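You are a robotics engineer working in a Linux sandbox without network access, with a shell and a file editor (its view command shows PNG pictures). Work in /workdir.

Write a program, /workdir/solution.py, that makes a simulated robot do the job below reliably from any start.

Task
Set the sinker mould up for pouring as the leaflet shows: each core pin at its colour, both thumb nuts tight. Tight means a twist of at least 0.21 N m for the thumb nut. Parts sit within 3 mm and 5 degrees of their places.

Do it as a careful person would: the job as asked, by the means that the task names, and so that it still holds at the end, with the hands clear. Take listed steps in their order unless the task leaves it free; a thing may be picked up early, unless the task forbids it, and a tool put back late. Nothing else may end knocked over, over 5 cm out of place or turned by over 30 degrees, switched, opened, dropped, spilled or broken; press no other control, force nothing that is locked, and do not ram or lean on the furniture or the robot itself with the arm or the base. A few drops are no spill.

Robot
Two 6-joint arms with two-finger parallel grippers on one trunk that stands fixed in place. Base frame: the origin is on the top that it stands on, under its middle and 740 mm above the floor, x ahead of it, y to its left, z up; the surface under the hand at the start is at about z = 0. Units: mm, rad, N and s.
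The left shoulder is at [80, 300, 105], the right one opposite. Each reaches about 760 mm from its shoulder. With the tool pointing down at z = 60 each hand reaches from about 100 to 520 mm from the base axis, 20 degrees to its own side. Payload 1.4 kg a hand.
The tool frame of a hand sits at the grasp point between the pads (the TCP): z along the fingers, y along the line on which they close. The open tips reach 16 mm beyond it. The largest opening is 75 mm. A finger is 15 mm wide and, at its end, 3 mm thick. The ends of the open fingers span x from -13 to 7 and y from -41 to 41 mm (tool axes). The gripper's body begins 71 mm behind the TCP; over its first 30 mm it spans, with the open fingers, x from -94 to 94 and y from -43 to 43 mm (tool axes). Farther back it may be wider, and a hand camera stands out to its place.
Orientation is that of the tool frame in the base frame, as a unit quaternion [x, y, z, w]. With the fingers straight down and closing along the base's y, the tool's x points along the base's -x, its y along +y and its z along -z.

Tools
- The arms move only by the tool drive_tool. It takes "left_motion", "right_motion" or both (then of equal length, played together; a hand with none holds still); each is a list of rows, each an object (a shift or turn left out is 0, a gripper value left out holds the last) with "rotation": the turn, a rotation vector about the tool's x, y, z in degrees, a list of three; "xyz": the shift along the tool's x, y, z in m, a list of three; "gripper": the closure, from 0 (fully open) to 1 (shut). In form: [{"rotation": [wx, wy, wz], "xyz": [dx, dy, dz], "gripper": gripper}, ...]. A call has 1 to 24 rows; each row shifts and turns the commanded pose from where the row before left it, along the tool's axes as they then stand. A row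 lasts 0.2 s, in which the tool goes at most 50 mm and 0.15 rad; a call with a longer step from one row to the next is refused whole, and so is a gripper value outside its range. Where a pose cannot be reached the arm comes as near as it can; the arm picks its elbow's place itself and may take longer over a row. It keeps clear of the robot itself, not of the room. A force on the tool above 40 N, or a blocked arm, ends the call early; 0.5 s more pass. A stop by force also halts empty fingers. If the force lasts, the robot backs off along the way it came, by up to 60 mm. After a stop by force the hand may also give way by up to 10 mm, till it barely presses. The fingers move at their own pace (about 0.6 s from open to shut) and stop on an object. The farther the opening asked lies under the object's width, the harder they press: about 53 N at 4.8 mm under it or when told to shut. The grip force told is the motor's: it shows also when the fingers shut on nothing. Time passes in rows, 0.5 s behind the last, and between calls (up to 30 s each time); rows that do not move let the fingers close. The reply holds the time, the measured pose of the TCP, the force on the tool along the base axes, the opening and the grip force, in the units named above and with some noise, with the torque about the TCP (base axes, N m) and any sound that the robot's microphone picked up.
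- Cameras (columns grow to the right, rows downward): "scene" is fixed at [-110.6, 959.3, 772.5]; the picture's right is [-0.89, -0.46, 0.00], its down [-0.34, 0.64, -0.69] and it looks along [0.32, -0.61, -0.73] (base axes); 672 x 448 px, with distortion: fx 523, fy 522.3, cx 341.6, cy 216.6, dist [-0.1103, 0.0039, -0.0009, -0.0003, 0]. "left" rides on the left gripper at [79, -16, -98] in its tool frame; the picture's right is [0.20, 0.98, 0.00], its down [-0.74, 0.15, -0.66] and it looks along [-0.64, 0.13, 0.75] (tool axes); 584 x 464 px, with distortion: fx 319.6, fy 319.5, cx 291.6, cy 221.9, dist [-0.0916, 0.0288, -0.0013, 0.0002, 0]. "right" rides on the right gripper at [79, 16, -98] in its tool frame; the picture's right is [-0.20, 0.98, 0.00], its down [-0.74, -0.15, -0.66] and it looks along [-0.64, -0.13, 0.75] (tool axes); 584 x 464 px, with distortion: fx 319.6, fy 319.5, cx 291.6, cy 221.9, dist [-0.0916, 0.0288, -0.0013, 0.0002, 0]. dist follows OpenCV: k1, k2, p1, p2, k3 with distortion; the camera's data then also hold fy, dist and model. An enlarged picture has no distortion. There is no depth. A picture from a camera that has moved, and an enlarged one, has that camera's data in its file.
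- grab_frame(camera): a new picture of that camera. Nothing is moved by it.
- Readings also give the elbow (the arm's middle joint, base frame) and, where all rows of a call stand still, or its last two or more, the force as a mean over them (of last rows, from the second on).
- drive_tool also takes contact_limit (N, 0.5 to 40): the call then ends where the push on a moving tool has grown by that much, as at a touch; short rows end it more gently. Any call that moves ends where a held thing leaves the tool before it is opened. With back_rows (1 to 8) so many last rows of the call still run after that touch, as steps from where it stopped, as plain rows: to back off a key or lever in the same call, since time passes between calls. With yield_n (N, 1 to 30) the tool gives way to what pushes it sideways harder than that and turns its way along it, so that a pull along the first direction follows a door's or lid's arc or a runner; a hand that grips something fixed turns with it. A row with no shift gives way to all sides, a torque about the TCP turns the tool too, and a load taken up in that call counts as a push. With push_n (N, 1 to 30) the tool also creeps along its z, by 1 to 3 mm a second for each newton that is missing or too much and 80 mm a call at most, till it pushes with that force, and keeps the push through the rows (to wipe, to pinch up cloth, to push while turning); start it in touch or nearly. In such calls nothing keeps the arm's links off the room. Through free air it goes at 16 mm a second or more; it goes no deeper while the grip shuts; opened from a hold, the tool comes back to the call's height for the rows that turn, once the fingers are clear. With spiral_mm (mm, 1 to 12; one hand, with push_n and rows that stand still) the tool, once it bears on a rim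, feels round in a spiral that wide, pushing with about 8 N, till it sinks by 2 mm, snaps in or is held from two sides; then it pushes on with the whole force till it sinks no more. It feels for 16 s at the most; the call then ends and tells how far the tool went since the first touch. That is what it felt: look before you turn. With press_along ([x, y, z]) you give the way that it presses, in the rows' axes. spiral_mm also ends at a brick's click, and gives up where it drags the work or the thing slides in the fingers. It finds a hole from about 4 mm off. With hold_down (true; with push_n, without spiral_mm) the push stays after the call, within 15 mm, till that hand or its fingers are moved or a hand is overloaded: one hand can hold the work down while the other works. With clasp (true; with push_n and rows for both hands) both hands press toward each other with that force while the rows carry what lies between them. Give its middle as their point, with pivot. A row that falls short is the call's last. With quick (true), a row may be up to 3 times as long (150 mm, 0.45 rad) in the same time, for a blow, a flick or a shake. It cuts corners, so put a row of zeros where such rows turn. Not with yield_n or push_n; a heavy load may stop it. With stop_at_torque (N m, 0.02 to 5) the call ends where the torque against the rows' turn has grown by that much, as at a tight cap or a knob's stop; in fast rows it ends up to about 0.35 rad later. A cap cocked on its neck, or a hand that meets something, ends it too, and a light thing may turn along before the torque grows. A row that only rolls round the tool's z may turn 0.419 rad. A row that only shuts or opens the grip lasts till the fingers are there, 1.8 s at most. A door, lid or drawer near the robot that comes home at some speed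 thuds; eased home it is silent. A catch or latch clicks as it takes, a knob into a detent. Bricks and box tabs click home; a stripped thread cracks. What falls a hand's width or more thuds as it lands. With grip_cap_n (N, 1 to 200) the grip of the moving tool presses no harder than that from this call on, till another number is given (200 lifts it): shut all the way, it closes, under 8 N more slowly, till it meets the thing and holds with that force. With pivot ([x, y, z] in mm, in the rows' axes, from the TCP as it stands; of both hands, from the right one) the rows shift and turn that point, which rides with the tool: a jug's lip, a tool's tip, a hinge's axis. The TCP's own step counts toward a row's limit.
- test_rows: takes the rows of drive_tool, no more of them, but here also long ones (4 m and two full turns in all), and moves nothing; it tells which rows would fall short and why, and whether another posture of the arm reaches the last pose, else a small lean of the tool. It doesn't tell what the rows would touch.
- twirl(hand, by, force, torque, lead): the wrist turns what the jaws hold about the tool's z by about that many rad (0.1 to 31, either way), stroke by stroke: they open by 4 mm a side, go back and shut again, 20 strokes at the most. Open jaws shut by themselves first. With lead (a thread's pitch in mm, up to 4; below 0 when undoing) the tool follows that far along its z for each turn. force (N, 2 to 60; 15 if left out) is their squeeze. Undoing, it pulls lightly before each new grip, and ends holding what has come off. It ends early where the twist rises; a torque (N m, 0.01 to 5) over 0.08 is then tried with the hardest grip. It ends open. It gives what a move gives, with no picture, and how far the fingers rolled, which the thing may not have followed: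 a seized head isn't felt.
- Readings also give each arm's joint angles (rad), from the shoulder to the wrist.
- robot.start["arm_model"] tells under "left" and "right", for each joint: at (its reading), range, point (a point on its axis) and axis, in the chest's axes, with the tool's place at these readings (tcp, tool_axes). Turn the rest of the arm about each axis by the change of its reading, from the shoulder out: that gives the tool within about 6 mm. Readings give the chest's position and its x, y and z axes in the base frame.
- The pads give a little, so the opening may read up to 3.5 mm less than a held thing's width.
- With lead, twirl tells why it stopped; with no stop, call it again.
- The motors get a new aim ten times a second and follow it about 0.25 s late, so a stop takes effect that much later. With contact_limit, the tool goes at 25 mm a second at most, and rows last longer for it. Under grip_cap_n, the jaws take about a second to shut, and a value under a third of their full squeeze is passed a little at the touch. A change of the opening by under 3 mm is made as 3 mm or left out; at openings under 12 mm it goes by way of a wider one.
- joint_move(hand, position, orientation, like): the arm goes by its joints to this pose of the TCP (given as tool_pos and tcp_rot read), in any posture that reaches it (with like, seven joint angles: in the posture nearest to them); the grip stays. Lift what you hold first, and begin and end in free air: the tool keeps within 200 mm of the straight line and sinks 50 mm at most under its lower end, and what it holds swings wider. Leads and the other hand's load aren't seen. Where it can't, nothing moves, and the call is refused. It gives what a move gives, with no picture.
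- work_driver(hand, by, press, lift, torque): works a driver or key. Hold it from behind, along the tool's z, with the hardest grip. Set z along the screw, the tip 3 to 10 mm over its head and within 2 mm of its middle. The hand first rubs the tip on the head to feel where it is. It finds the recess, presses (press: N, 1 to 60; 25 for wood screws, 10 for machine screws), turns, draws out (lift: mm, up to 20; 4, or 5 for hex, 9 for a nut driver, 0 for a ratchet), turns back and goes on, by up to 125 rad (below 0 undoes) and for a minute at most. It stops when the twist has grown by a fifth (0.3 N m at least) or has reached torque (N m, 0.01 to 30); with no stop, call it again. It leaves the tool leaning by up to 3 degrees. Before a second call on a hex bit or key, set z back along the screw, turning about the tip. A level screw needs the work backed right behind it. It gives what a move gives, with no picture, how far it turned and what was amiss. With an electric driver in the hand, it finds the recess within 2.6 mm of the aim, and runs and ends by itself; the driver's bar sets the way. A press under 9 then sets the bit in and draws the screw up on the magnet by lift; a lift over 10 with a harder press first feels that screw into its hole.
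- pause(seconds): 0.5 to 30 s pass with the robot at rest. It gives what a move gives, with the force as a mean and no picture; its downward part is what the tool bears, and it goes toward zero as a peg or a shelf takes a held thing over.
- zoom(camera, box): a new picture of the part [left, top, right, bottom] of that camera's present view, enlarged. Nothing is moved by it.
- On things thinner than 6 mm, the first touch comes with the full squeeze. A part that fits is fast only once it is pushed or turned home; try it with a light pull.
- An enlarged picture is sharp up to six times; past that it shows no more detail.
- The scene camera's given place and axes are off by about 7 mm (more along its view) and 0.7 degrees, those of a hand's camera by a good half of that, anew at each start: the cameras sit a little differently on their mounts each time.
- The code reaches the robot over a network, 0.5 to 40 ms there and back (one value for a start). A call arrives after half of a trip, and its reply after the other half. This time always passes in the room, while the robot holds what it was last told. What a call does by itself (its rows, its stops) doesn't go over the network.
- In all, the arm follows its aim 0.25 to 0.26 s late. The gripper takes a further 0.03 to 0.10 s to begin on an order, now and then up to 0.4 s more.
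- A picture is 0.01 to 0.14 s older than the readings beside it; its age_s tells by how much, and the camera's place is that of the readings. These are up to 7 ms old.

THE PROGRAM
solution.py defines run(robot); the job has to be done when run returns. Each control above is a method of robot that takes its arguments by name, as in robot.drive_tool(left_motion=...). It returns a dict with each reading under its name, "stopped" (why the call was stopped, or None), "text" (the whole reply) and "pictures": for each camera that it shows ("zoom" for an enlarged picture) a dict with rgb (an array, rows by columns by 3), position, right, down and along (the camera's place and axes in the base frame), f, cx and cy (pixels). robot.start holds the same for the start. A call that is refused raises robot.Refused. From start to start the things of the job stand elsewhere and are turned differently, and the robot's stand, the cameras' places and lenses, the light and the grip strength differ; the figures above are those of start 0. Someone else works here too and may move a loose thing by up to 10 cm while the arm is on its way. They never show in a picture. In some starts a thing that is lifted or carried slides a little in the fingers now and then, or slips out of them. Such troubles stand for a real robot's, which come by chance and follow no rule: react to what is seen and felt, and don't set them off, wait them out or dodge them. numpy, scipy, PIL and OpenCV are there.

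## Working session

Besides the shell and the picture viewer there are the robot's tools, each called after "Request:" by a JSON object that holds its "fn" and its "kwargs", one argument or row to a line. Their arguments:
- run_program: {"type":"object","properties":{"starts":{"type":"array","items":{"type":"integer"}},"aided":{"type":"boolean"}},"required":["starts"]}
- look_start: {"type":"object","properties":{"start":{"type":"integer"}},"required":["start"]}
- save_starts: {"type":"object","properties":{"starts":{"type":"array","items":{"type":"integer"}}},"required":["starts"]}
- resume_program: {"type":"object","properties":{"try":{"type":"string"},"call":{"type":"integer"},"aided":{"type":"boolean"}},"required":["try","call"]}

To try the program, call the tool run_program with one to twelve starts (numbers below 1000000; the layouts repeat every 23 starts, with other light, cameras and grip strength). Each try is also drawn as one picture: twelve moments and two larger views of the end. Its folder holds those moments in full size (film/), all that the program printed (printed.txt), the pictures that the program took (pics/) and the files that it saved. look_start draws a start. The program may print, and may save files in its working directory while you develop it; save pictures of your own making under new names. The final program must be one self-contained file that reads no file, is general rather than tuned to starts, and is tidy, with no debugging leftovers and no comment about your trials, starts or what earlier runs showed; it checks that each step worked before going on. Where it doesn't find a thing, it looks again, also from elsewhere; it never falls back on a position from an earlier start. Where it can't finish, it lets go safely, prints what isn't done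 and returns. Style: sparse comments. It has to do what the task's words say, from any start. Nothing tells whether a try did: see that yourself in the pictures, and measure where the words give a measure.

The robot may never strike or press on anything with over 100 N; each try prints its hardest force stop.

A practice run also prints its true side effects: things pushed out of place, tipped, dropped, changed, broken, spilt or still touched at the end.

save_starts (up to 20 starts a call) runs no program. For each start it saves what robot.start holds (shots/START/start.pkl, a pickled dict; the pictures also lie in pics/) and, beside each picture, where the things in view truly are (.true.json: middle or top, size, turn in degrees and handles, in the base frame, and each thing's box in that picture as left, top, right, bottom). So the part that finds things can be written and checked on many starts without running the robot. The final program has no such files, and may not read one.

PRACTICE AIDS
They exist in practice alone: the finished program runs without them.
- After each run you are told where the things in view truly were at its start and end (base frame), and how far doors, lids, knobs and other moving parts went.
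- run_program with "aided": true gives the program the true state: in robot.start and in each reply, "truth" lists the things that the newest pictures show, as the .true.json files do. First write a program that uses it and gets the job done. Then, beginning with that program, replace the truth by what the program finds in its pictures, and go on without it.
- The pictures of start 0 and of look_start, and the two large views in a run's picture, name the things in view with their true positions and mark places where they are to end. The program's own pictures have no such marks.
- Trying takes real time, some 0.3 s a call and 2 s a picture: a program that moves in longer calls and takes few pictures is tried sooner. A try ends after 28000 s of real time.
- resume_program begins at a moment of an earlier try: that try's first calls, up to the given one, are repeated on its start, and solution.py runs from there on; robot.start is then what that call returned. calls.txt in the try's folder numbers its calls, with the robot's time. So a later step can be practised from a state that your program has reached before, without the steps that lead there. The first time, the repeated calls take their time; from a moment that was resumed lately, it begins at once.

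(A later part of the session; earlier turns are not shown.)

```bash
cd /workdir && cat src/50_eyes.py
```

```text
# ---------------------------------------------------------------- looking

SPOTS = GRID[20:86:2, ::2].reshape(-1, 3)  # where parts are looked for
MOULD_SPAN = np.array([(x, y, z) for x in (-85, 0, 85) for y, z in ((-72, 8), (27, 26))], float)


class Eyes:
    def __init__(self, robot, rig):
        self.robot, self.rig = robot, rig
        self.lenses = robot.start['pictures']
        self.woods = {camera: [] for camera in self.lenses}
        for camera, picture in self.lenses.items():
            self.note_wood(self.view(camera, picture))

    def note_wood(self, view):
        uv = view.project(SPOTS[abs(SPOTS[:, 1]) < 550])
        uv = uv[view.shows(uv)]
        woods = self.woods[view.camera]
        if len(uv) > 60:
            shade = shades(sample(view.rgb, uv))
            woods.append(np.median(shade[shade[:, 1] < np.percentile(shade[:, 1], 15) + 0.12], 0))
        view.wood = np.median(woods, 0)

    def view(self, camera, picture, q=None):
        q = self.rig.arms[camera].q if camera in SIDES and q is None else q
        view = View(picture, self.rig.camera(camera, q), camera, q)
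        if self.woods[camera]:
            view.wood = np.median(self.woods[camera], 0)
        for arm in self.rig.arms.values():
            own = arm.name == camera
            frames = arm.frames(q if own else arm.q)
            for body in hand_bodies(arm.width, own):
                view.hide(apply(frames[-1], body), 1.5 if own else 12)
            for ball in arm_balls(frames):
                view.hide(np.array([ball[:3], ball[:3]]), ball[3])
        view.hide(POLE[:, :3], 25)
        return view

    def wide(self, camera):
        view = self.view(camera, self.robot.grab_frame(camera=camera)['pictures'][camera])
        self.note_wood(view)
        return view

    def finder(self, camera, q=None):
        """The camera's field of view, without taking a picture."""
        return self.view(camera, self.lenses[camera], q)

    def zoom(self, finder, middle, times):
        size = np.ceil(finder.size / np.clip(times, 1.05, 6))
        corner = np.round(np.clip(middle - size / 2, 0, finder.size - size))
        reply = self.robot.zoom(camera=finder.camera, box=[int(v) for v in (*corner, *corner + size)])
        return self.view(finder.camera, reply['pictures']['zoom'])

    def close(self, camera, points, margin):
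        """An enlarged view of these points and a margin round them."""
        finder = self.finder(camera)
        uv, rim = finder.project(points), margin * finder.scale(points.mean(0))
        low, high = (np.clip(v, 0, finder.size) for v in (uv.min(0) - rim, uv.max(0) + rim))
        return self.zoom(finder, (low + high) / 2, (finder.size / (high - low + 1)).min())

    def tiles(self, wide, weights):
        """Enlarged views that cover the weighted spots, the likeliest first."""
        weights = weights * wide.sees(SPOTS)
        if not weights.any():
            return
        times = np.clip(1.8 / np.average(wide.scale(SPOTS), weights=weights), 1.5, 6)
        half, uv = wide.size / times / 2, wide.project(SPOTS)
        ticks = [np.linspace(h, s - h, int(np.ceil((times - 1) / step)) + 1)
                 for h, s, step in zip(half, wide.size, (0.85, 0.8))]
        tiles = [(weights[np.all(abs(uv - middle) < 0.85 * half, 1)].sum(), middle) for middle in product(*ticks)]
        for gain, middle in sorted(tiles, reverse=True):
            if gain > 0.015 * weights.sum():
                yield self.zoom(wide, np.array(middle), times)


def lookouts(arm):
    """Postures from which the hand's camera looks down on the table."""
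    low, high = [-2., -0.8, 0.5, 0.7, 0.55, -1.95], [2., 0.9, 2.4, 1.48, 2.59, 1.95]
    postures = np.random.default_rng(0).uniform(low, high, (8000, 6))
    postures[::2, 3] = high[3]
    return [q for q in postures if 110 < arm.tool(q)[2, 3] < 380
            and arm.camera(q)[2, :3] @ (0, -0.3, 0.95) < -0.68]


class Scout:
    """Moves the arms through free air, calibrates them and finds things."""

    def __init__(self, robot):
        self.robot = robot
        self.rig, self.world = Rig(robot), World()
        self.eyes = Eyes(robot, self.rig)
        self.arms = list(self.rig.arms.values())
        self.lookouts = {arm: lookouts(arm) for arm in self.arms}
        self.feet = {arm: Thing('foot', arm.base) for arm in self.arms}
        self.world.things += self.feet.values()
        self.ready = []
        self.mould = None
        self.spilt = False  # whether a part has been let fall

    @property
    def shut(self):
        return any(top.placed for top in self.world.named('top'))

    def other(self, arm):
        return self.arms[arm is self.arms[0]]

    def room(self, arm, skip=(), slack=0.):
        return Room(self.world, arm, self.other(arm), skip, slack)

    def margin(self, arm):
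        return 18 if arm in self.ready else 32

    def go(self, arm, q, width=None, slack=0.):
        for room in (self.room(arm, slack=more) for more in SLACKS if more >= slack):
            path = route(room, q, max(arm.width, width or 0), self.margin(arm))
            # Only an arm that stands where the map shows no room may take it less strictly.
            if path or room.at(arm.q, arm.width) > 0:
                break
        if path is None:
            raise Trouble('no clear way')
        if arm.drift > 200:
            arm.jump(raised(arm, arm.q, arm.tool()[2, 3] + 8))
        arm.follow(path, 0.5 if arm.load else 0.75, width)
        if abs(arm.q - q).max() > 0.12:
            arm.drift = np.inf
            raise Trouble('the arm fell short')

    def go_to_best(self, arm, gain):
        """Goes to the lookout whose view gains most; tells whether there was one."""
        def rating(q, view):
            view.T, view.q, way = arm.camera(q), q, abs(q - arm.q).max()
            return gain(view) * (way > 0.15) / (1 + 0.12 * way)

        finder, room = self.eyes.finder(arm.name), self.room(arm)
        rated = sorted(((rating(q, finder), q) for q in self.lookouts[arm]), key=lambda r: -r[0])
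        clear = (q for worth, q in rated if worth > 0 and room.at(q, arm.width) > self.margin(arm))
        for q in sorted(islice(clear, 15), key=lambda q: -rating(q, self.eyes.finder(arm.name, q)))[:5]:
            with suppress(Trouble):
                self.go(arm, q)
                return True
        return False

    def rest(self, arm):
        """Folds an arm up out of the way."""
        for swing in (-1., -0.5, 0., 0.2):
            q = np.r_[swing, FOLDED[1:]]
            if abs(arm.q - q).max() < 0.12:
                return
            if swing > 0 or self.room(arm).at(q, arm.width) > self.margin(arm):
                with suppress(Trouble):
                    self.go(arm, q)
                    return

    def hide_things(self, view, things, margin=2.):
        view = view.copy()
        for thing in things:
            for box in thing.kind.solids:
                view.hide(apply(thing.T, hull(box)), margin)
        return view

    def view_of(self, camera, thing, margin):
        """An enlarged view of a thing, that knows what may stand in front of it."""
        view, arm = self.eyes.close(camera, thing.span, margin), self.rig.arms.get(camera)
        balls = carry(thing.T, balls_of(thing.kind))
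        for fixture, box in self.world.fixtures(thing):
            if np.all(beside(apply(inv(fixture.T), balls[:, :3]), box) > balls[:, 3] + 1):
                view.screen(fixture.T, box)
        if arm and arm.load and thing.name in ROUND:
            view.paint(view.open, thing.span, 3, 1)
            for box in fingertips(arm.width):
                view.screen(arm.tool(), box)
        return view

    def see_mould(self, view, least=0.55):
        """The mould as it lies in this view; or None."""
        doubt = 2 * self.rig.doubt(view.camera, view.q, self.mould.at)
        reach, turn = 2.5 * np.sqrt(np.linalg.eigvalsh(doubt[:3, :3])[2]), 2 * np.sqrt(doubt[5, 5])
        view = self.hide_things(view, [t for t in self.world.named(*PARTS) if t.name != 'top' or not t.placed])
        seen = locate(view, 'mould', self.mould.T, doubt, max(reach, 4),
                      np.arange(-(turn // 0.025), turn / 0.025) * 0.025, shut_mould if self.shut else open_mould)
        return seen if seen.score > least else None

    def sight(self, view, seen):
        if seen:
            self.rig.sight(view, seen)
            self.mould.T = self.rig.mould
            for arm, foot in self.feet.items():
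                foot.T = arm.base

    def find_mould(self):
        cameras = ['scene']
        for y, arm in product((250, 50, 400, 150, 0), self.arms):
            for camera in cameras:
                found = find_large(self.eyes.wide(camera), 'mould', SPOTS)
                if found and found.score > 0.47:
                    view = self.eyes.close(camera, apply(found.T, MOULD_SPAN), 50)
                    found = locate(view, 'mould', found.T, spread(20, 20, 0.05, 0.1), 10, (-0.03, 0, 0.03))
                    if found.score > 0.6:
                        self.mould = Thing('mould', found.T, placed=True)
                        self.world.things.append(self.mould)
                        self.sight(view, found)
                        return
            spots = SPOTS[norm(SPOTS - (280, y * arm.side, 0)) < 170]
            self.go_to_best(arm, lambda finder: finder.sees(spots).mean() ** 4)
            cameras = [arm.name, 'scene']
        raise Trouble('the mould is not to be seen')

    def calibrate(self, arm):
        """Looks at the mould from the postures that tell most about the arm's errors."""
        def gain(finder):
            if not finder.sees(apply(self.mould.T, MOULD_SPAN)).all() or any(
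                    abs(finder.q - q).max() < 0.35 for q in visited):
                return 0
            blur = spread(0.3, 0.3, 0.002, 0.001) * (norm(finder.eye - self.mould.at) / 250) ** 4
            H, noise = self.rig.influence(arm.name, finder.q, self.mould.at)
            return np.linalg.slogdet(np.eye(6) + np.linalg.solve(noise + blur, H @ self.rig.cov @ H.T))[1]

        visited = []
        for _ in range(16):
            if self.rig.count(arm.name) >= 7:
                self.ready += [arm] * (arm not in self.ready)
                return
            if not self.rig.count('scene') or not visited:
                self.map(self.scene())
            self.rest(self.other(arm))
            if not self.go_to_best(arm, gain):
                unknown = GRID[(self.world.height > 100) & (norm(GRID - self.mould.at) < 400)][::5]
                self.go_to_best(arm, lambda finder: finder.sees(unknown[unknown[:, 0] < 420]).sum())
            view = self.eyes.wide(arm.name)
            seen = self.see_mould(view)
            if seen and all(abs(arm.q - q).max() > 0.2 for q in visited):
                close = self.eyes.close(arm.name, apply(seen.T, MOULD_SPAN), 30)
                self.sight(close, self.see_mould(close))
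                view.T = arm.camera()
            if self.rig.count(arm.name):
                self.map(view)
            visited.append(arm.q)
        raise Trouble(f'the {arm.name} hand does not see the mould')

    def scene(self):
        """A view from the fixed camera, once that has seen the mould; or None."""
        if not self.rig.count('scene'):
            view = self.eyes.close('scene', apply(self.mould.T, MOULD_SPAN), 60)
            seen = self.see_mould(view)
            if not seen:
                return None
            self.sight(view, seen)
        return self.eyes.wide('scene')

    def unmasked(self, view, name):
        """The view without the things that could be taken for one of that name."""
        view = self.hide_things(view, self.world.named(*{'top', 'stand', 'foot'} - {name}))
        if name in ('top', *BOARDS):
            return self.hide_things(view, self.world.named(*{'mould', 'peg board'} - {name}), 0)
        _, block, _, *posts = self.mould.kind.solids
        for box in (block, *posts):
            view.hide(apply(self.mould.T, hull(box)), 1)
        return self.hide_things(view, [thing for thing in self.world.named(*PARTS) if thing.placed])

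    def examine(self, camera, guess, reach):
        """A close look at a loose part; gives it as seen, resting on what is under it."""
        name = guess.name
        view = self.view_of(camera, guess, reach + 8)
        poses, turns, tilt = [shift(*guess.at)], np.arange(-0.12, 0.13, 0.02), 0.006
        axis = unit(guess.T[:3, 2] * (1, 1, 0))
        if name in COLOURS:
            poses = [lying(way * axis + slope * UP, guess.at) for way in (1, -1) for slope in (-0.12, 0.02, 0.16)]
            tilt = 0.08
        elif name == 'top' and guess.at[2] > 13:
            poses, tilt = [guess.T, guess.T @ pose(rz(np.pi))], 0.08
        elif name == 'top':
            poses = [pose(rz(heading(guess.T[:, 0]) + turn), guess.at) for turn in (0, np.pi)]
        elif guess.upright:
            poses, turns = poses + [pose(DOWN, guess.at)] * (name == 'nut'), (0,)
        else:
            poses = [lying(way * axis, guess.at) for way in (1, -1)]
        # A nut that lies hub up fits the upright shape too, but not the other way round.
        seen = max((locate(view, name, T, spread(15, 6, tilt, 0.01 + np.ptp(turns)), reach, turns) for T in poses),
                   key=lambda thing: thing.score * (1.5 if thing.T[2, 2] < -0.8 else 1))
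        seen = self.rested(view, seen, guess, tilt)
        if name in COLOURS:
            seen = self.rested(view, pitched(view, seen, self.world.levels(seen.at)), guess, 0.01)
        seen.score *= looks_right(view, name, seen.T)
        return seen

    def rested(self, view, seen, guess, tilt):
        """The part moved along the line of sight onto what is under it."""
        grazing = norm(view.eye - seen.at) < 200 and not view.steep(seen.at, 0.6)
        sink = 2 if grazing or seen.name == 'top' else 0.05
        levels = self.world.levels(seen.at, guess) + self.world.levels(apply(seen.T, (0, 0, 20)), guess)
        drop = min((seen.underside - z for z in levels), key=abs)
        if abs(drop) > 2 + sink + 8 / view.scale(seen.at) + 2 * np.sqrt(seen.cov[2, 2]):
            drop = min(0, seen.underside)
        spot = view.at_height(view.project(seen.at), seen.at[2] - drop)
        return locate(view, seen.name, pose(seen.T[:3, :3], spot), spread(5, sink, tilt, 0.05), 1) if drop else seen

    def rivals(self, found):
        if found.name in BOARDS:
            return [t for t in self.world.named('mould', *BOARDS) if norm(t.at - found.at) < 90]
        return [t for t in self.world.named(*PARTS)
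                if norm((t.at - found.at)[:2]) < (22 if t.name == found.name else 14)]

    def note(self, found):
        """Takes a find for a loose thing, unless a better one is in its place."""
        rivals = self.rivals(found)
        if found.plain and not any(t.placed or t.score > found.score for t in rivals):
            self.world.forget(*rivals)
            self.world.things.append(found)
            self.world.thin_out(found.name)

    def refit_boards(self, view):
        for board in self.world.named(*BOARDS):
            if view.sees(apply(board.T, board.kind.outline[:, :3])).mean() > 0.3:
                seen = locate(self.unmasked(view, board.name), board.name, board.T, spread(5, 0.1, 0.001, 0.03),
                              15, np.arange(-0.04, 0.05, 0.02), board.kind.shape)
                if seen.score > 0.6:
                    board.T = seen.T

    def map(self, view):
        """Notes the large things in a wide view, and the free room."""
        if view is None:
            return
        if view.camera in SIDES:
            self.refit_boards(view)
        for name in ('top', *BOARDS):
            if not any(t.placed or t.score > 0.78 for t in self.world.named(name)):
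                found = find_large(self.unmasked(view, name), name, SPOTS)
                if found and found.plain:
                    spot = view.at_height(view.project(found.at), found.kind.rest)
                    self.note(Thing(name, pose(rz(heading(found.T[:, 0])), spot), found.score))
        if self.spilt and not any(t.placed or t.score > 0.7 for t in self.world.named('top')):
            if found := find_leaning_top(view, SPOTS[norm(SPOTS - self.mould.at) < 200]):
                self.note(found)
        self.world.carve(view)

    def fallen(self, view):
        """Parts that lie on the block or on its top half."""
        level = PARTING + 16 * self.shut
        view = self.hide_things(view, [thing for thing in self.world.named(*ROUND, *COLOURS) if thing.placed])
        for at in STUDS:
            view.hide(apply(self.mould.T, hull(post(4, level, STUD_TOP, at))), 1)
        view.T = shift(0, 0, -level) @ view.T
        found = [replace(thing, T=shift(0, 0, level) @ thing.T)
                 for thing in find_small(view, apply(self.mould.T, TOP_RIM[:, :3] * (1, 0.5, 0)))]
        return [thing for thing in found if max(self.world.levels(thing.at)) > level - 1]

    def scan(self, view, names):
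        clear = self.unmasked(view, '')
        finds = find_small(clear, SPOTS) + (self.fallen(view) if self.spilt else [])
        if names in (['spacer'], ['nut']):
            finds += find_on_rim(clear, *names)
        for found in sorted(finds, key=lambda t: -t.score):
            known = any(t.placed or t.score > min(0.7, found.score - 0.1) for t in self.rivals(found))
            supported = max(self.world.levels(found.at)) > 0 or on_table(view, found.name, found.T)
            if found.score > found.kind.plain and supported and view.steep(found.at) and not known:
                self.note(self.examine(view.camera, found, 5))

    def found(self, *names):
        return all(sum(t.placed or t.sure for t in self.world.named(name)) >= KINDS[name].count
                   for name in names)

    def search(self, weights, names, looks):
        """Looks the weighted spots over from one place after another till these things are found."""
        weights = weights.copy()
        for turn in range(looks):
            arm = self.ready[turn % len(self.ready)]
            self.rest(self.other(arm))
            if turn % 3 == 1:
                view = self.scene()
            else:
                likely = weights > 0.02 * weights.max()
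                self.go_to_best(arm, lambda finder: weights[likely] @ finder.sees(SPOTS[likely]))
                view = self.eyes.wide(arm.name)
            if view:
                self.map(view)
                for tile in self.eyes.tiles(view, weights):
                    self.scan(tile, names)
                    if self.found(*names):
                        break
                self.world.carve(view)
                weights[view.sees(SPOTS)] *= 0.2
            if self.found(*names):
                return
```

```bash
cd /workdir && cat src/60_plan.py src/70_work.py
```

```text
# ---------------------------------------------------------------- choosing a grasp

SPINS = np.arange(24) * np.pi / 12
RIM_TILT = np.pi / 3  # of the grasp on a part that stands on its rim


@dataclass
class Plan:
    cost: float = np.inf
    room: Room = None
    grasp: Grasp = None
    pick: np.ndarray = None  # the tool's pose at the thing
    stop: np.ndarray = None  # where the thing is put down on its way, if it has to be


def corner_grasps(name, lie):
    """Slanted grasps, by the low corner of the fingertips, on a part that is tipped over by that angle."""
    return [replace(KINDS[name].grasp, pinch=tuple((corner, 0, TIP) - 3.8 * ry(lean)[:, 2]),
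                    tilt=lean - np.sign(lean) * lie, toll=toll, aside=True)
            for lean, corner, toll in zip(np.radians([-35, -32, 45, 40]), (-4, -4, 7, 7), (0, 0, 0, 3))]


def grasps(name, cramped):
    """The ways in which a kind of part can be held."""
    plain = KINDS[name].grasp
    ways = [replace(plain, tilt=plain.tilt + tilt) for tilt in np.radians([0, -10, 10, -20, 20, -30, 30])]
    if name == 'top':
        ways += [replace(way, turn=np.pi) for way in ways]
    elif name in COLOURS:
        ways += [replace(way, tilt=-way.tilt) for way in ways]
        if cramped:
            ways += ([replace(way, along=along, toll=1) for way in ways for along in (-10, 10)]
                     + [replace(way, along=along, width=3, pinch=(0, 0, TIP - 3), aside=True)
                        for way in ways for along in (30, 50, 68)])
    elif name == 'dowel':
        ways += [replace(plain, tilt=tilt, along=0, pinch=(0, 0, TIP - 3)) for tilt in np.radians([70, 90, 110])]
        ways += [replace(plain, tilt=tilt) for tilt in np.radians([-40, 40, 48]) if cramped]
        ways += corner_grasps(name, np.pi / 2)
    else:
        ways += [replace(way, pinch=(3.5, 0, way.pinch[2] + 1), along=way.along + 2, toll=1)
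                 for way in ways if cramped]
        ways += [replace(plain, tilt=tilt, aside=tilt < 1.5) for tilt in (-RIM_TILT, RIM_TILT, np.pi / 2)]
        ways += corner_grasps(name, np.pi) * (name == 'nut')
    return ways + [replace(way, play=max(8, 13 - way.width), toll=way.toll + 2) for way in ways if cramped]


def alike(name, T):
    """The poses in which a thing looks as it does in T."""
    if name == 'top':
        return [T]
    ends = [T, T @ pose(rx(np.pi))] if name in ('dowel', 'spacer') and abs(T[2, 2]) < 0.5 else [T]
    return [end @ pose(rz(spin)) for end in ends for spin in SPINS]


def above(arm, T, lift):
    """Joint angles for the pose T lifted: leaning where the wrist must, and backing off the arm's foot."""
    out = (T[:3, 3] - arm.base[:3, 3]) * (1, 1, 0)
    way = T[:3, 2] / T[2, 2] if norm(out) < 115 and out @ T[:3, 2] < 0 else UP
    for share in (1, 0.5, 0):
        q = arm.joints(shift(*lift * share * way) @ T)
        if q is not None:
            return raised(arm, q, T[2, 3] + lift)
    raise Trouble('out of reach')


def strain(arm, tool):
    lean = angle(tool[:3, 2], -UP)
    q = arm.joints(tool) if lean < 1.1 and abs(tool[2, 1]) < 0.55 else None
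    if q is None:
        return np.inf
    tight = np.maximum(0, 0.2 - np.minimum(q - JOINT_LOW, JOINT_HIGH - q)) @ (9, 9, 9, 3, 9, 9)
    wrist = apply(inv(arm.foot) @ tool, np.negative(HAND))
    return (5 * lean ** 2 + 2 * lean + tight + 4 * max(0, 1.1 - q[2]) + max(0, 150 - norm(wrist[:2])) / 40
            + 0.1 * abs(q[5]) + 0.1 * abs(q[5] - arm.q[5]))


def crowding(room, tool, grasp):
    cost, wide = 0., grasp.opening
    for lift, width, least, liked in ((0, wide, 0.2, 2), (0, grasp.width, -0.5, 1), (1, wide + 7, -9, 3),
                                      (10, wide, 2, 12), (45, wide, 4, 20)):
        gap = room.at(above(room.arm, tool, lift), width)
        if gap < least:
            return np.inf
        cost += 2 * min(1, max(0, 1 - gap / liked))
    return cost


def barred(room, tool, grasp):
    """Whether the controller, with the fingers as they are, finds that pose too near the robot's body."""
    arm = room.arm
    near = [q for q in (above(arm, tool, lift) for lift in (0, 17, 45)) if room.to_guard(q, grasp.opening) < 20]
    return any('no clear posture' in arm.verdict(as_rows([arm.nominal(arm.aim), arm.nominal(q)])) for q in near)


def best_tool(room, name, T, grasp, limit=np.inf, hold=None):
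    """The cost and the pose of the best way to have the tool at a thing in T."""
    def repeats(tool):
        return sum(max(0, 1 - norm(between(tool, bad) / np.repeat([36, 0.6], 3))) for bad in room.world.shunned)

    tools = alike(name, T) @ inv(grasp.hold if hold is None else hold)
    rated = [(strain(room.arm, tool), tool) for tool in tools if tool[2, 2] < -0.4]
    best = None
    for cost, tool in sorted(rated, key=lambda r: r[0]):
        if cost >= limit:
            break
        cost += crowding(room, tool, grasp) + 4 * repeats(tool)
        cost += 10 * (cost < limit and barred(room, tool, grasp))
        if cost < limit:
            limit, best = cost, tool
    return (np.inf, None) if best is None else (limit, best)


class Planner:
    """Chooses arm and grasp for taking a thing to its goal, by way of the table where it must."""

    def __init__(self, scout, thing, goal, slack):
        self.thing = thing
        self.halfway = (thing.at + goal[:3, 3]) / 2
        rooms = [scout.room(arm, [thing], slack) for arm in scout.arms]
        self.holds = [(room, grasp, grasp.toll + 2 * (room.arm not in scout.ready))
                      for room, grasp in product(rooms, grasps(thing.name, slack > 0))]
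        ways = [(room, grasp, toll, self.at_goal(room, goal, grasp)) for room, grasp, toll in self.holds]
        self.ways = sorted((way for way in ways if way[3] < np.inf), key=lambda way: way[2] + way[3])
        if all(grasp.aside for _, grasp, _, _ in self.ways):
            self.ways = []

    def at_goal(self, room, goal, grasp):
        name, hold = self.thing.name, grasp.hold
        if grasp.aside:
            return 12.
        if name == 'nut' and grasp.tilt:
            return np.inf
        entry = shift(0, 0, self.thing.kind.catches[0] + 8) @ goal
        return (best_tool(room, name, goal, replace(grasp, play=8))[0]
                + min(strain(room.arm, T @ inv(hold)) for T in alike(name, entry)) / 2)

    def take(self, room, T, grasp, limit=np.inf):
        if grasp.aside and self.thing.name in ROUND and angle(T[:3, 2], UP) < abs(grasp.tilt):
            return np.inf, None
        return best_tool(room, self.thing.name, T, grasp, limit)

    def direct(self, T, limit=np.inf):
        best = Plan(limit)
        for room, grasp, toll, onward in self.ways:
            if toll + onward < best.cost:
                cost, tool = self.take(room, T, grasp, best.cost - toll - onward)
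                if tool is not None:
                    best = Plan(cost + toll + onward, room, grasp, tool)
        return best

    def by_stop(self, limit):
        best, picks = Plan(limit), []
        for room, grasp, toll in self.holds:
            if self.ways and not grasp.aside:
                cost, tool = self.take(room, self.thing.T, grasp, limit - toll - 6)
                picks += [Plan(cost + toll + 6, room, grasp, tool)] * (tool is not None)
        picks = sorted(picks, key=lambda plan: plan.cost)[:6]
        tried = 0
        for stop in free_places(picks[0].room, self.thing, self.thing.upright, self.halfway) if picks else ():
            onward = self.direct(stop, best.cost - picks[0].cost)
            for plan in picks if onward.room else ():
                cost = plan.cost + onward.cost + norm(stop[:3, 3] - self.halfway) / 150
                cost += self.take(plan.room, stop, plan.grasp, best.cost - cost)[0]
                if cost < best.cost:
                    best = replace(plan, cost=cost, stop=stop)
            tried += best.cost < np.inf
            if tried > 150:
                break
        return best


def free_places(room, thing, upright, near):
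    """Poses on bare table where a thing can be put down, the nearest first."""
    world, kind = room.world, thing.kind
    roomy = ((ndimage.distance_transform_edt(world.bare & (world.height == 0), CELL) > 25)
             & (ndimage.distance_transform_edt(world.height < 100, CELL) > 60))
    for foot in world.named('foot'):
        roomy &= norm(GRID - foot.at) > 160
    spots = GRID[::3, ::3][roomy[::3, ::3]]
    balls = balls_of(kind)
    for spot in spots[np.argsort(norm(spots - near))][:200]:
        if upright:
            places = [pose(rz(a), spot + UP * kind.rest) for a in SPINS[::2 if thing.name == 'top' else 24]]
        else:
            places = [lying(rz(a)[:, 0], spot + UP * kind.grasp.width / 2) for a in SPINS[::2]]
        yield from (T for T in places if min(room.around(carry(T, balls))) > 15)


# ---------------------------------------------------------------- handling parts

def toe(arm):
    """The point of the load that meets the mould, in the tool frame."""
    return apply(arm.hold, (0, 0, 30 if arm.load.name in COLOURS else -arm.load.kind.rest))


def holding(arm):
    return arm.load is not None and -4 < arm.width - arm.grasp.width < 2


def pinched(thing, hold, grasp):
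    """A part's pose in the tool frame once the pads have centred and squared it."""
    R, middle = hold[:3, :3], apply(hold, (0, 0, grasp.along))
    if thing.name == 'top':
        R = rot(np.cross(R[:, 1], (0, np.sign(R[1, 1]), 0))) @ R
    else:
        R = rot(np.cross(R[:, 2], unit(R[:, 2] * (1, 0, 1)))) @ R
    return pose(R, middle * (1, 0, 1)) @ shift(0, 0, -grasp.along)


class Carrier(Scout):
    """Finds, picks up, carries and puts down parts."""

    @contextmanager
    def attempt(self, tool):
        """A pose of the tool at which there is trouble is shunned from then on."""
        try:
            yield
        except Trouble:
            self.world.shunned.append(tool)
            raise

    def work_area(self):
        return np.exp(-norm((SPOTS - apply(self.mould.T, (-50, -20, 0))) / (330, 380, 1)) ** 4)

    def lose(self, thing):
        """Forgets where a part was, and looks for it round there."""
        self.world.forget(thing)
        self.spilt |= thing.span[:, 2].max() > 30 and norm(thing.at - self.mould.at) < 200
        self.search(np.exp(-(norm(SPOTS - thing.at * (1, 1, 0)) / 140) ** 4), [thing.name], 3)

    def look_for(self, name):
        self.search(self.work_area(), [name], 7)
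        if not self.world.loose(name):
            for arm in self.arms:
                with suppress(Trouble):
                    self.calibrate(arm)
            self.search(self.work_area() ** 0.25, [name], 9)
        if not self.world.loose(name):
            raise Trouble(f'no {name} is to be seen')

    def choose(self, slots):
        """The easiest part to take to one of these places: the part, the place and the plan."""
        pairs = [(thing, slot) for slot in slots for thing in self.world.likely(slot.name)]
        pairs = [pair for pair in pairs if pair[0].sure] or pairs
        options = []
        for slack, toll in zip(SLACKS, (0, 6, 14)):
            if any(cost < toll + 3 for cost, *_ in options):
                break
            planners = [Planner(self, thing, self.mould.T @ slot.T, slack) for thing, slot in pairs]
            plans = [planner.direct(planner.thing.T) for planner in planners]
            for i, planner in enumerate(planners):
                least = min(plan.cost for plan in plans)
                if least > 9 and (plan := planner.by_stop(least)).room:
                    plans[i] = plan
            options += [(plan.cost + toll, *pair, plan) for pair, plan in zip(pairs, plans) if plan.room]
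        if not options:
            self.lose(pairs[0][0])
            raise Trouble(f'there is no way to take the {pairs[0][0].name}')
        return min(options, key=lambda option: option[0])[1:]

    def approach(self, slots):
        """Brings an open hand over a part for one of these places, and sees that it is there."""
        for _ in range(8):
            for name in {slot.name for slot in slots}:
                if not any(thing.sure for thing in self.world.loose(name)):
                    self.look_for(name)
            thing, slot, plan = self.choose(slots)
            arm = plan.room.arm
            if arm not in self.ready:
                self.calibrate(arm)
                continue
            self.rest(self.other(arm))
            with self.attempt(plan.pick):
                self.go(arm, above(arm, plan.pick, 45), plan.grasp.opening, plan.room.slack)
                if self.still_there(thing, plan, 20):
                    arm.settle(arm.tool(above(arm, plan.pick, 17)), plan.grasp.pinch, 1.2)
                    if not self.eyes.finder(arm.name).steep(thing.at, 0.5) or self.still_there(thing, plan, 6):
                        return thing, slot, plan
        raise Trouble(f'the {slots[0].name} is not where it was seen')

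    def still_there(self, thing, plan, reach):
        """Looks at the part under the hand and fits the plan to it; tells whether that still holds."""
        arm = plan.room.arm
        seen = self.examine(arm.name, thing, reach)
        if not (seen.plain or thing.sure and seen.score > 0.36 and norm(seen.at - thing.at) < 4):
            self.world.shunned.append(plan.pick)
            self.rise(arm, 30)
            self.lose(thing)
            return False
        planned, hold = plan.pick, plan.grasp.hold
        allowed = crowding(plan.room, planned, plan.grasp) + 2
        if reach > 10 and any(norm(board.at - thing.at) < 170 for board in self.world.named(*BOARDS)):
            self.refit_boards(self.eyes.wide(arm.name))
            plan.room = self.room(arm, [thing], plan.room.slack)
        thing.T = min(alike(thing.name, seen.T), key=lambda T: rows_between(planned, T @ inv(hold)))
        thing.score, plan.pick = max(thing.score, seen.score), thing.T @ inv(hold)
        off = between(planned, plan.pick)
        return (norm(off[:3]) < reach and norm(off[3:]) < 0.3 and strain(arm, plan.pick) < np.inf
                and crowding(plan.room, plan.pick, plan.grasp) < allowed)

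    def rise(self, arm, lift):
        tool = arm.tool(np.clip(arm.q, JOINT_LOW + 0.036, JOINT_HIGH - 0.036))
        arm.follow([above(arm, tool, z) for z in np.linspace(0, lift, 6)[1:]], 0.22)

    def pick(self, thing, plan):
        arm = plan.room.arm
        with self.attempt(plan.pick):
            if arm.glide(plan.pick, plan.grasp.pinch, 0.1)[2] > 3:
                raise Trouble(f'the fingers do not get down to the {thing.name}')
            arm.grip(0, grip_cap_n=7)
            arm.grip(0, grip_cap_n=200)
            arm.load, arm.grasp, arm.origin = thing, plan.grasp, thing.T
            arm.hold = pinched(thing, inv(arm.tool()) @ thing.T, plan.grasp)
            self.see_load(arm, lifted=False)
        self.rise(arm, 45)

    def see_load(self, arm, lifted=True):
        """Measures how the part sits in the fingers; once lifted, it may have slid."""
        thing, tool = arm.load, arm.tool()
        if not holding(arm):
            raise Trouble(f'the {thing.name} is not in the fingers')
        thing.T = tool @ arm.hold
        view = self.view_of(arm.name, thing, 10)
        pinch = tool @ shift(*arm.grasp.pinch)
        ways = freedoms(pinch, thing.at)

        def look(play, reach, swing=0.):
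            # The pads square a pin better than its shaft can be told from a groove.
            play = np.multiply(play, (1, 0.2, 1, 0.02, 1, 0.02) if thing.name in COLOURS else 1)
            T = pinch @ pose(ry(swing)) @ inv(pinch) @ thing.T
            seen = locate(view, thing.name, T, (ways * play) @ (ways * play).T, reach, shape=thing.kind.shape)
            if thing.name in COLOURS and seen.score:
                # The fingers may hide most of a pin, so only what shows of it counts.
                seen.score = clarity(view, thing.kind.shape, seen.T) - 0.1
            return seen

        seen = look((3, 1, 0.5, 0.008, 0.01, 0.012), 4)
        if lifted:
            swings = np.arange(-0.3, 0.31, 0.075) if thing.name in COLOURS and seen.score < 0.65 else [0.]
            slid = max((look((1.5, 0.3, 4, 0.008, 0.1, 0.012), 8, swing) for swing in swings), key=lambda t: t.score)
            handicap = -0.03 if thing.name in ROUND else 0.08
            if norm(seen.at - thing.at) > 0.7 or slid.score > seen.score + handicap:
                seen = slid
        if seen.score > 0.35:
            thing.T, arm.hold = seen.T, inv(tool) @ seen.T
        return seen

    def hover(self, arm, goal, lift):
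        """Carries the load to over its goal; gives the goal turned as the hand holds it."""
        thing = arm.load
        for slack in np.repeat(SLACKS, 2):
            _, tool = best_tool(self.room(arm, slack=slack), thing.name, shift(0, 0, 2) @ goal,
                                replace(arm.grasp, play=8), hold=arm.hold)
            if tool is not None:
                with suppress(Trouble), self.attempt(tool):
                    self.go(arm, above(arm, tool, lift + 15), slack=slack)
                    arm.follow([above(arm, tool, lift - 2)], 0.25)
                    return shift(0, 0, -2) @ tool @ arm.hold
                if arm.drift == np.inf or not holding(arm):
                    break
        raise Trouble(f'there is no way to set the {thing.name} down')

    def let_go(self, arm, play):
        thing, arm.load = arm.load, None
        thing.T = arm.tool() @ arm.hold
        arm.relax()
        arm.grip(max(13, arm.grasp.width + play))
        self.rise(arm, 45)

    def lay_down(self, arm, place):
        thing = arm.load
        place = self.hover(arm, place, 15)
        self.see_load(arm)
        tool = place @ inv(arm.hold)
        with self.attempt(tool):
            arm.settle(shift(0, 0, 5) @ tool, arm.hold[:3, 3], 1.5)
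            arm.glide(tool, arm.hold[:3, 3], 0.05, 0.015, 1.5)
        self.let_go(arm, 15)
        thing.T = place

    def fetch(self, slots):
        """Picks up a part in a grasp that can take it to one of these places."""
        for _ in range(6):
            thing, slot, plan = self.approach(slots)
            self.pick(thing, plan)
            if plan.grasp.aside:
                self.put_aside(plan.room.arm)
            elif plan.stop is None:
                return plan.room.arm, slot
            else:
                self.lay_down(plan.room.arm, plan.stop)
        raise Trouble(f'the {thing.name} cannot be brought round')

    def put_aside(self, arm):
        """Puts the load down where it is easy to take again. A tipped part gets a quarter turn towards upright."""
        def options():
            for place in free_places(room, thing, upright, tcp):
                again = best_tool(room, thing.name, place, regrasp, 6)[0]
                for tip, spin in tips if again < 6 else ():
                    T = shift(0, 0, 0.3 * arm.grasp.width * tip) @ place @ pose(rz(spin) @ ry(tip))
                    cost, tool = best_tool(room, thing.name, T, replace(arm.grasp, play=18), 16, arm.hold)
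                    if tool is not None:
                        yield cost + again + 25 * tip + norm(T[:3, 3] - tcp) / 100, T, place

        self.rise(arm, max(10, 90 - arm.tool()[2, 3]))
        thing, tcp = arm.load, arm.tool()[:3, 3]
        upright, regrasp, tips = thing.upright, thing.kind.grasp, [(0, 0)]
        if thing.name in ROUND and arm.grasp.aside:
            upright = abs(arm.grasp.tilt) < np.pi / 2
            regrasp = replace(regrasp, tilt=0 if upright else RIM_TILT)
            tips = list(product((0.45, 0.55) if upright and thing.name != 'dowel' else (0.1, 0.16), SPINS[::2]))
        room = self.room(arm, slack=1)
        _, T, place = min(islice(options(), 100), key=lambda option: option[0], default=(0, arm.origin, arm.origin))
        if place is arm.origin:
            self.world.shunned.append(place @ inv(arm.hold))
        self.lay_down(arm, T)
        thing.T = place

    def lower(self, arm):
        """Sets the load down on whatever is under it."""
        thing = arm.load
        thing.T = arm.tool() @ arm.hold
        drop = thing.span[:, 2].min() - max(self.world.levels(thing.at, thing))
        arm.follow(arm.line_to(shift(0, 0, -drop) @ arm.tool()), 0.1)
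        self.let_go(arm, 15)

    def free_hands(self):
        """After a mishap: puts down what is held, and lifts the hands off the work."""
        for put_down, arm in product([self.put_aside] * 3 + [self.lower] * 2, self.arms):
            with suppress(Trouble):
                if arm.drift == np.inf:
                    arm.regain()
                if holding(arm):
                    put_down(arm)
                elif arm.load or arm.tool()[2, 3] < 100:
                    thing, arm.load = arm.load, None
                    arm.grip(min(OPEN, arm.width + 8))
                    self.rise(arm, max(10, 110 - arm.tool()[2, 3]))
                    if thing:
                        thing.T = arm.tool() @ arm.hold
                        self.lose(thing)
```

```bash
cd /workdir && cat src/40_world.py; cat dev/droptop.py; for s in 116 119; do echo == $s; grep -nE "TROUBLE in (install|insert|tighten|push|put)|STOPPED|LOSE|LOOK_FOR|PUSH_HOME|SOUND|TEST_ROWS|REFUSED|CRASH|DROP" runs/034_start$s/log.txt | cut -c1-200; done; ls runs/034_start116 runs/034_start116/film
```

```text
# ---------------------------------------------------------------- room to move

CELL = 10.
GRID = np.dstack(np.meshgrid(np.arange(-250, 761, CELL), np.arange(-950, 951, CELL), 0., indexing='ij'))
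LEVELS = (0, 10, 20, 30, 45, 60, 80, 100, 130, 160, 200, 240, 300)
UNSEEN = 500.
SLACKS = (0, 1, 12)  # how far the map is taken to overstate things, as other ways run out


class World:
    """The known things, and a map of how high anything else may stand."""

    def __init__(self):
        self.things = [Thing('stand', np.eye(4))]
        x, y = GRID[..., 0], GRID[..., 1]
        self.height = np.where((x > 0) & (x < 640) & (abs(y) < 400),
                               np.clip(2 * (x - 425), 170, 280), UNSEEN)
        self.bare = np.zeros(x.shape, bool)
        self.surveyed = False
        self.shunned = []  # poses of the tool at which there was trouble
        self.fields = {}

    def named(self, *names):
        return [thing for thing in self.things if thing.name in names]

    def loose(self, name):
        return sorted((t for t in self.named(name) if not t.placed), key=lambda t: -t.score)

    def likely(self, name):
        things = self.loose(name)
        return [t for t in things if t.score > things[0].score - 0.15]

    def forget(self, *things):
        self.things = [thing for thing in self.things if thing not in things]

    def thin_out(self, name):
        """Forgets the poorest finds of a kind, of which there are more than there can be."""
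        missing = KINDS[name].count - sum(t.placed for t in self.named(name))
        self.forget(*self.loose(name)[missing + (missing > 0 and name in ROUND):])

    def fixtures(self, but=None):
        """The solids of the large things."""
        return [(t, box) for t in self.named('mould', 'top', *BOARDS) if t is not but for box in t.kind.solids]

    def levels(self, spot, thing=None):
        """The heights of what a thing at that spot might rest on."""
        tops = [(0., -1.)] + [(t.at[2] + box[2] + box[5], beside(apply(inv(t.T), spot), box))
                              for t, box in self.fixtures(thing)]
        floor = max(z for z, outside in tops if outside < 0 and z < 11)
        return [z for z, outside in tops if outside < 10 and z >= floor]

    def carve(self, view):
        """Lowers the map to the rays that end on wood or on a known thing."""
        shade = view.shade_map()
        free = cv2.medianBlur(has_tint(shade, 'brown').astype(np.uint8), 3)
        for thing in self.things:
            for box in thing.kind.solids:
                view.paint(free, np.minimum(apply(thing.T, hull(box)), (np.inf, np.inf, 70)), 8, 1)
        room = cv2.distanceTransform(np.pad(free[1:-1, 1:-1], 1), cv2.DIST_L2, 3)
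        # The fixed camera may see in under a leaning leaflet.
        trusted = (GRID[..., 0] < 420) | (view.camera != 'scene')
        for z in LEVELS:
            points = GRID + z * UP
            clear = sample(room, view.project(points)) > 6 * view.scale(points)
            self.height[clear & trusted & view.steep(points) & (self.height > z)] = z
        uv = view.project(GRID)
        self.bare |= view.shows(uv) & view.steep(GRID) & has_tint(sample(shade, uv), 'wood')
        self.fields = {}

    def heights(self, bold):
        """The map with the leaflets leaning back; if bold, with all else sloping like them."""
        x, clear = GRID[..., 0], self.height == 0
        foot = ndimage.minimum_filter1d(np.where(clear, x, 415).max(0), 5)
        slope = np.where((x > foot) & clear.any(0), 2 * (x - foot), UNSEEN)
        if bold:
            slope = np.minimum(slope, 2 * ndimage.distance_transform_edt(~clear, CELL)) - 15
        heights = np.where(x < 640, np.minimum(self.height, slope), self.height)
        if not self.surveyed and not self.named('peg board'):
            # The map cannot show anything as thin as the stem on that board.
            for mould in self.named('mould'):
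                heights = np.maximum(heights, 165 * (norm(GRID - mould.at) > 240))
        return heights

    def gaps_to_map(self, balls, slack):
        bold = slack > 0
        if bold not in self.fields:
            above = (np.arange(UNSEEN // CELL + 4) + 0.5) * CELL > self.heights(bold)[..., None]
            self.fields[bold] = ndimage.distance_transform_edt(above, CELL)
        cells = (balls[:, :3] - GRID[0, 0] - UP * CELL / 2) / CELL
        gaps = ndimage.map_coordinates(self.fields[bold], cells.T, order=1, mode='nearest')
        return gaps - balls[:, 3] + slack


class Room:
    """Measures how far an arm and its load keep from everything else."""

    def __init__(self, world, arm, other, skip=(), slack=0.):
        self.world, self.arm, self.slack = world, arm, slack
        skip = [*skip, arm.load] + [t for t in world.named(*ROUND) if slack == SLACKS[-1] and not (t.sure or t.placed)]
        boxes = [(shift(*-box[:3]) @ inv(thing.T), box) for thing in world.things
                 if thing not in skip for box in thing.kind.solids]
        self.frames, self.boxes = (np.array(column) for column in zip(*boxes))
        frames = other.frames(other.q)
        self.balls = np.vstack([POLE, arm_balls(frames), carry(frames[-1], ROUGH_HAND)])
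        self.guarded = other.guarded(other.q)

    def gaps(self, balls, which=slice(None)):
        frames, boxes = self.frames[which], self.boxes[which, None]
        local = balls[:, :3] @ frames[:, :3, :3].transpose(0, 2, 1) + frames[:, None, :3, 3]
        out = abs(local) - boxes[..., 3:6]
        flat = out[..., :2] + boxes[..., 6:]
        side = norm(np.maximum(flat, 0)) + np.minimum(flat.max(-1), 0) - boxes[..., 6]
        return (np.hypot(np.maximum(side, 0), np.maximum(out[..., 2], 0))
                + np.minimum(np.maximum(side, out[..., 2]), 0) - balls[:, 3])

    def around(self, balls):
        """The least gaps from these balls to the known things and to the map."""
        middle = balls[:, :3].mean(0)
        bound = np.array([[*middle, (norm(balls[:, :3] - middle) + balls[:, 3]).max()]])
        near = self.gaps(bound)[:, 0] < 40
        return self.gaps(balls, near).min(initial=40), self.world.gaps_to_map(balls, self.slack).min()

    def at(self, q, width):
        return self.clearances(q, width).min()

    def clearances(self, q, width, load=None):
        frames = self.arm.frames(q)
        hand = hand_balls(round(width))
        hand = carry(frames[-1], hand if load is None else np.vstack([hand, load]))
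        limbs = arm_balls(frames)
        rough = np.vstack([limbs, carry(frames[-1], ROUGH_HAND)])
        return np.r_[self.around(hand), self.around(limbs[-4:]), (hand[:, 2] - hand[:, 3]).min() * 2,
                     ball_gap(rough[2:], self.balls) + 15, self.to_guard(q, width) if rough[-5:, 0].min() < 260 else 40]

    def to_guard(self, q, width):
        hand = carry(self.arm.nominal(q), guarded_hand(self.arm.side, round(width)))
        return ball_gap(hand, np.vstack([self.guarded, self.arm.guarded(q)])) - 2 + self.slack / 3


def ball_gap(a, b):
    return (norm(a[:, None, :3] - b[:, :3]) - a[:, 3:] - b[:, 3]).min()


def raised(arm, q, height):
    """A like posture with the TCP at that height, leaning outward where the wrist must."""
    q = q.copy()
    for _ in range(30):
        tcp = arm.tool(q)[:3, 3]
        if tcp[2] > height - 1:
            break
        J = arm.jacobian(q, tcp)[:, 1:4] * np.repeat([0.3, 1, 40], [2, 1, 3])[:, None]
        J[:, 2] *= q[3] < JOINT_HIGH[3] - 0.06
        q[1:4] += np.linalg.solve(J.T @ J + 200 * np.eye(3), J[2] * min(height - tcp[2], 20))
        q = np.clip(q, JOINT_LOW + 0.04, JOINT_HIGH - 0.04)
    return q


def route(room, goal, width, margin):
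    """A path of joint angles to the goal, as low as keeps the margin; or None."""
    arm = room.arm
    load = carry(arm.hold, balls_of(arm.load.kind)) if arm.load else None
    ends = [(arm.tool(q)[:3, 3], room.clearances(q, width, load) - 2) for q in (arm.q, goal)]

    def shortfall(q):
        tcp = arm.tool(q)[:3, 3]
        needed = np.min([np.minimum(gaps, max(gaps.min(), 0)) + 0.1 * norm(tcp - end) for end, gaps in ends], 0)
        return (np.minimum(needed, margin) - room.clearances(q, width, load)).max()

    paths = [[raised(arm, arm.q, z), raised(arm, goal, z), goal] for z in (0, 110, 150, 200, 260, 330)]
    folded = [np.r_[q[0], FOLDED[1:]] for q in (arm.q, goal)]
    paths += [[a, *via, b, goal] for a, b, _ in (paths[0], paths[4])
              for via in ([np.mean(folded, 0)], folded[:1], folded[1:], folded)]
    best, least = None, 0.6 * margin
    for path in paths:
        worst = max(map(shortfall, densified([arm.q, *path], 0.05)))
        if worst <= 0:
            return path
        if worst < least:
            best, least = path, worst
    return best


_hover = Carrier.hover
def hover(s, arm, goal, lift):
    if arm.load.name == 'top' and lift > 30 and not STATE.get('dropped'):
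        STATE['dropped'] = True
        rng = np.random.default_rng(int(abs(sum(s.robot.start['left_tool_pos'])) * 10))
        _, tool = best_tool(s.room(arm, slack=1), 'top', shift(0, 0, 2) @ goal, replace(arm.grasp, play=8), hold=arm.hold)
        dense = densified([arm.q, *route(s.room(arm, slack=1), above(arm, tool, lift + 15), arm.width, 18)], .01)
        left = rng.uniform(5, 70)
        k = next(i for i, q in enumerate(dense) if norm((arm.tool(q) - tool)[:2, 3]) < left or i == len(dense) - 1)
        arm.follow(dense[:k + 1], .5); arm.grip(75); arm.grip(0); arm.drift = np.inf
        log('DROP', left, (inv(s.mould.T) @ arm.tool() @ arm.hold)[:3, 3])
        raise Trouble('dropped')
    return _hover(s, arm, goal, lift)
Carrier.hover = hover
after(Job, 'survey', lambda s, r: [s.steps.pop(k) for k in ('spacers', 'thumb nuts')])
== 116
146:[255 317s] LOOK_FOR blue
269:[555 650s] DROP 18.94 [  9.64  14.34 109.26]
270:[557 653s] TROUBLE in install dropped
272:[560 655s] LOSE top[297.5 248.3 124. ] z[-0.03  0.02  1.  ] s0.86
291:[583 681s] TROUBLE in install a core pin has left its groove
297:[590 692s] LOSE blue[235.6 227.1  26. ] z[ 1. -0.  0.] s0.79
330:[648 764s] LOSE top[376.7 262.4   8. ] z[0. 0. 1.] s0.71
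== 119
207:[385 498s] DROP 10.72 [  9.99   4.37 108.49]
208:[387 500s] TROUBLE in install dropped
210:[390 503s] LOSE top[284.2 349.7 121. ] z[-0.02 -0.    1.  ] s0.90
226:[444 558s] STOPPED drive_tool stopped in row 6 (left hand): the held thing left the tool; the commanded pose is now the measured one
228:[444 558s] TROUBLE in put_aside there is no way to set the top down
229:[444 558s] TROUBLE in install there is no way to set the top down
231:[449 564s] LOSE top[415.2 220.1  93.3] z[-0.04  0.    1.  ] s0.86
254:[478 593s] TROUBLE in install a core pin has left its groove
289:[531 654s] TROUBLE in install a core pin has left its groove
runs/034_start116:
calls.txt
film
film.png
log.pkl
log.txt
map.png
pics
printed.txt
solution.py

runs/034_start116/film:
00_0s.png
01_33s.png
02_75s.png
03_110s.png
04_153s.png
05_215s.png
06_277s.png
07_387s.png
08_512s.png
09_634s.png
10_742s.png
11_869s.png
```

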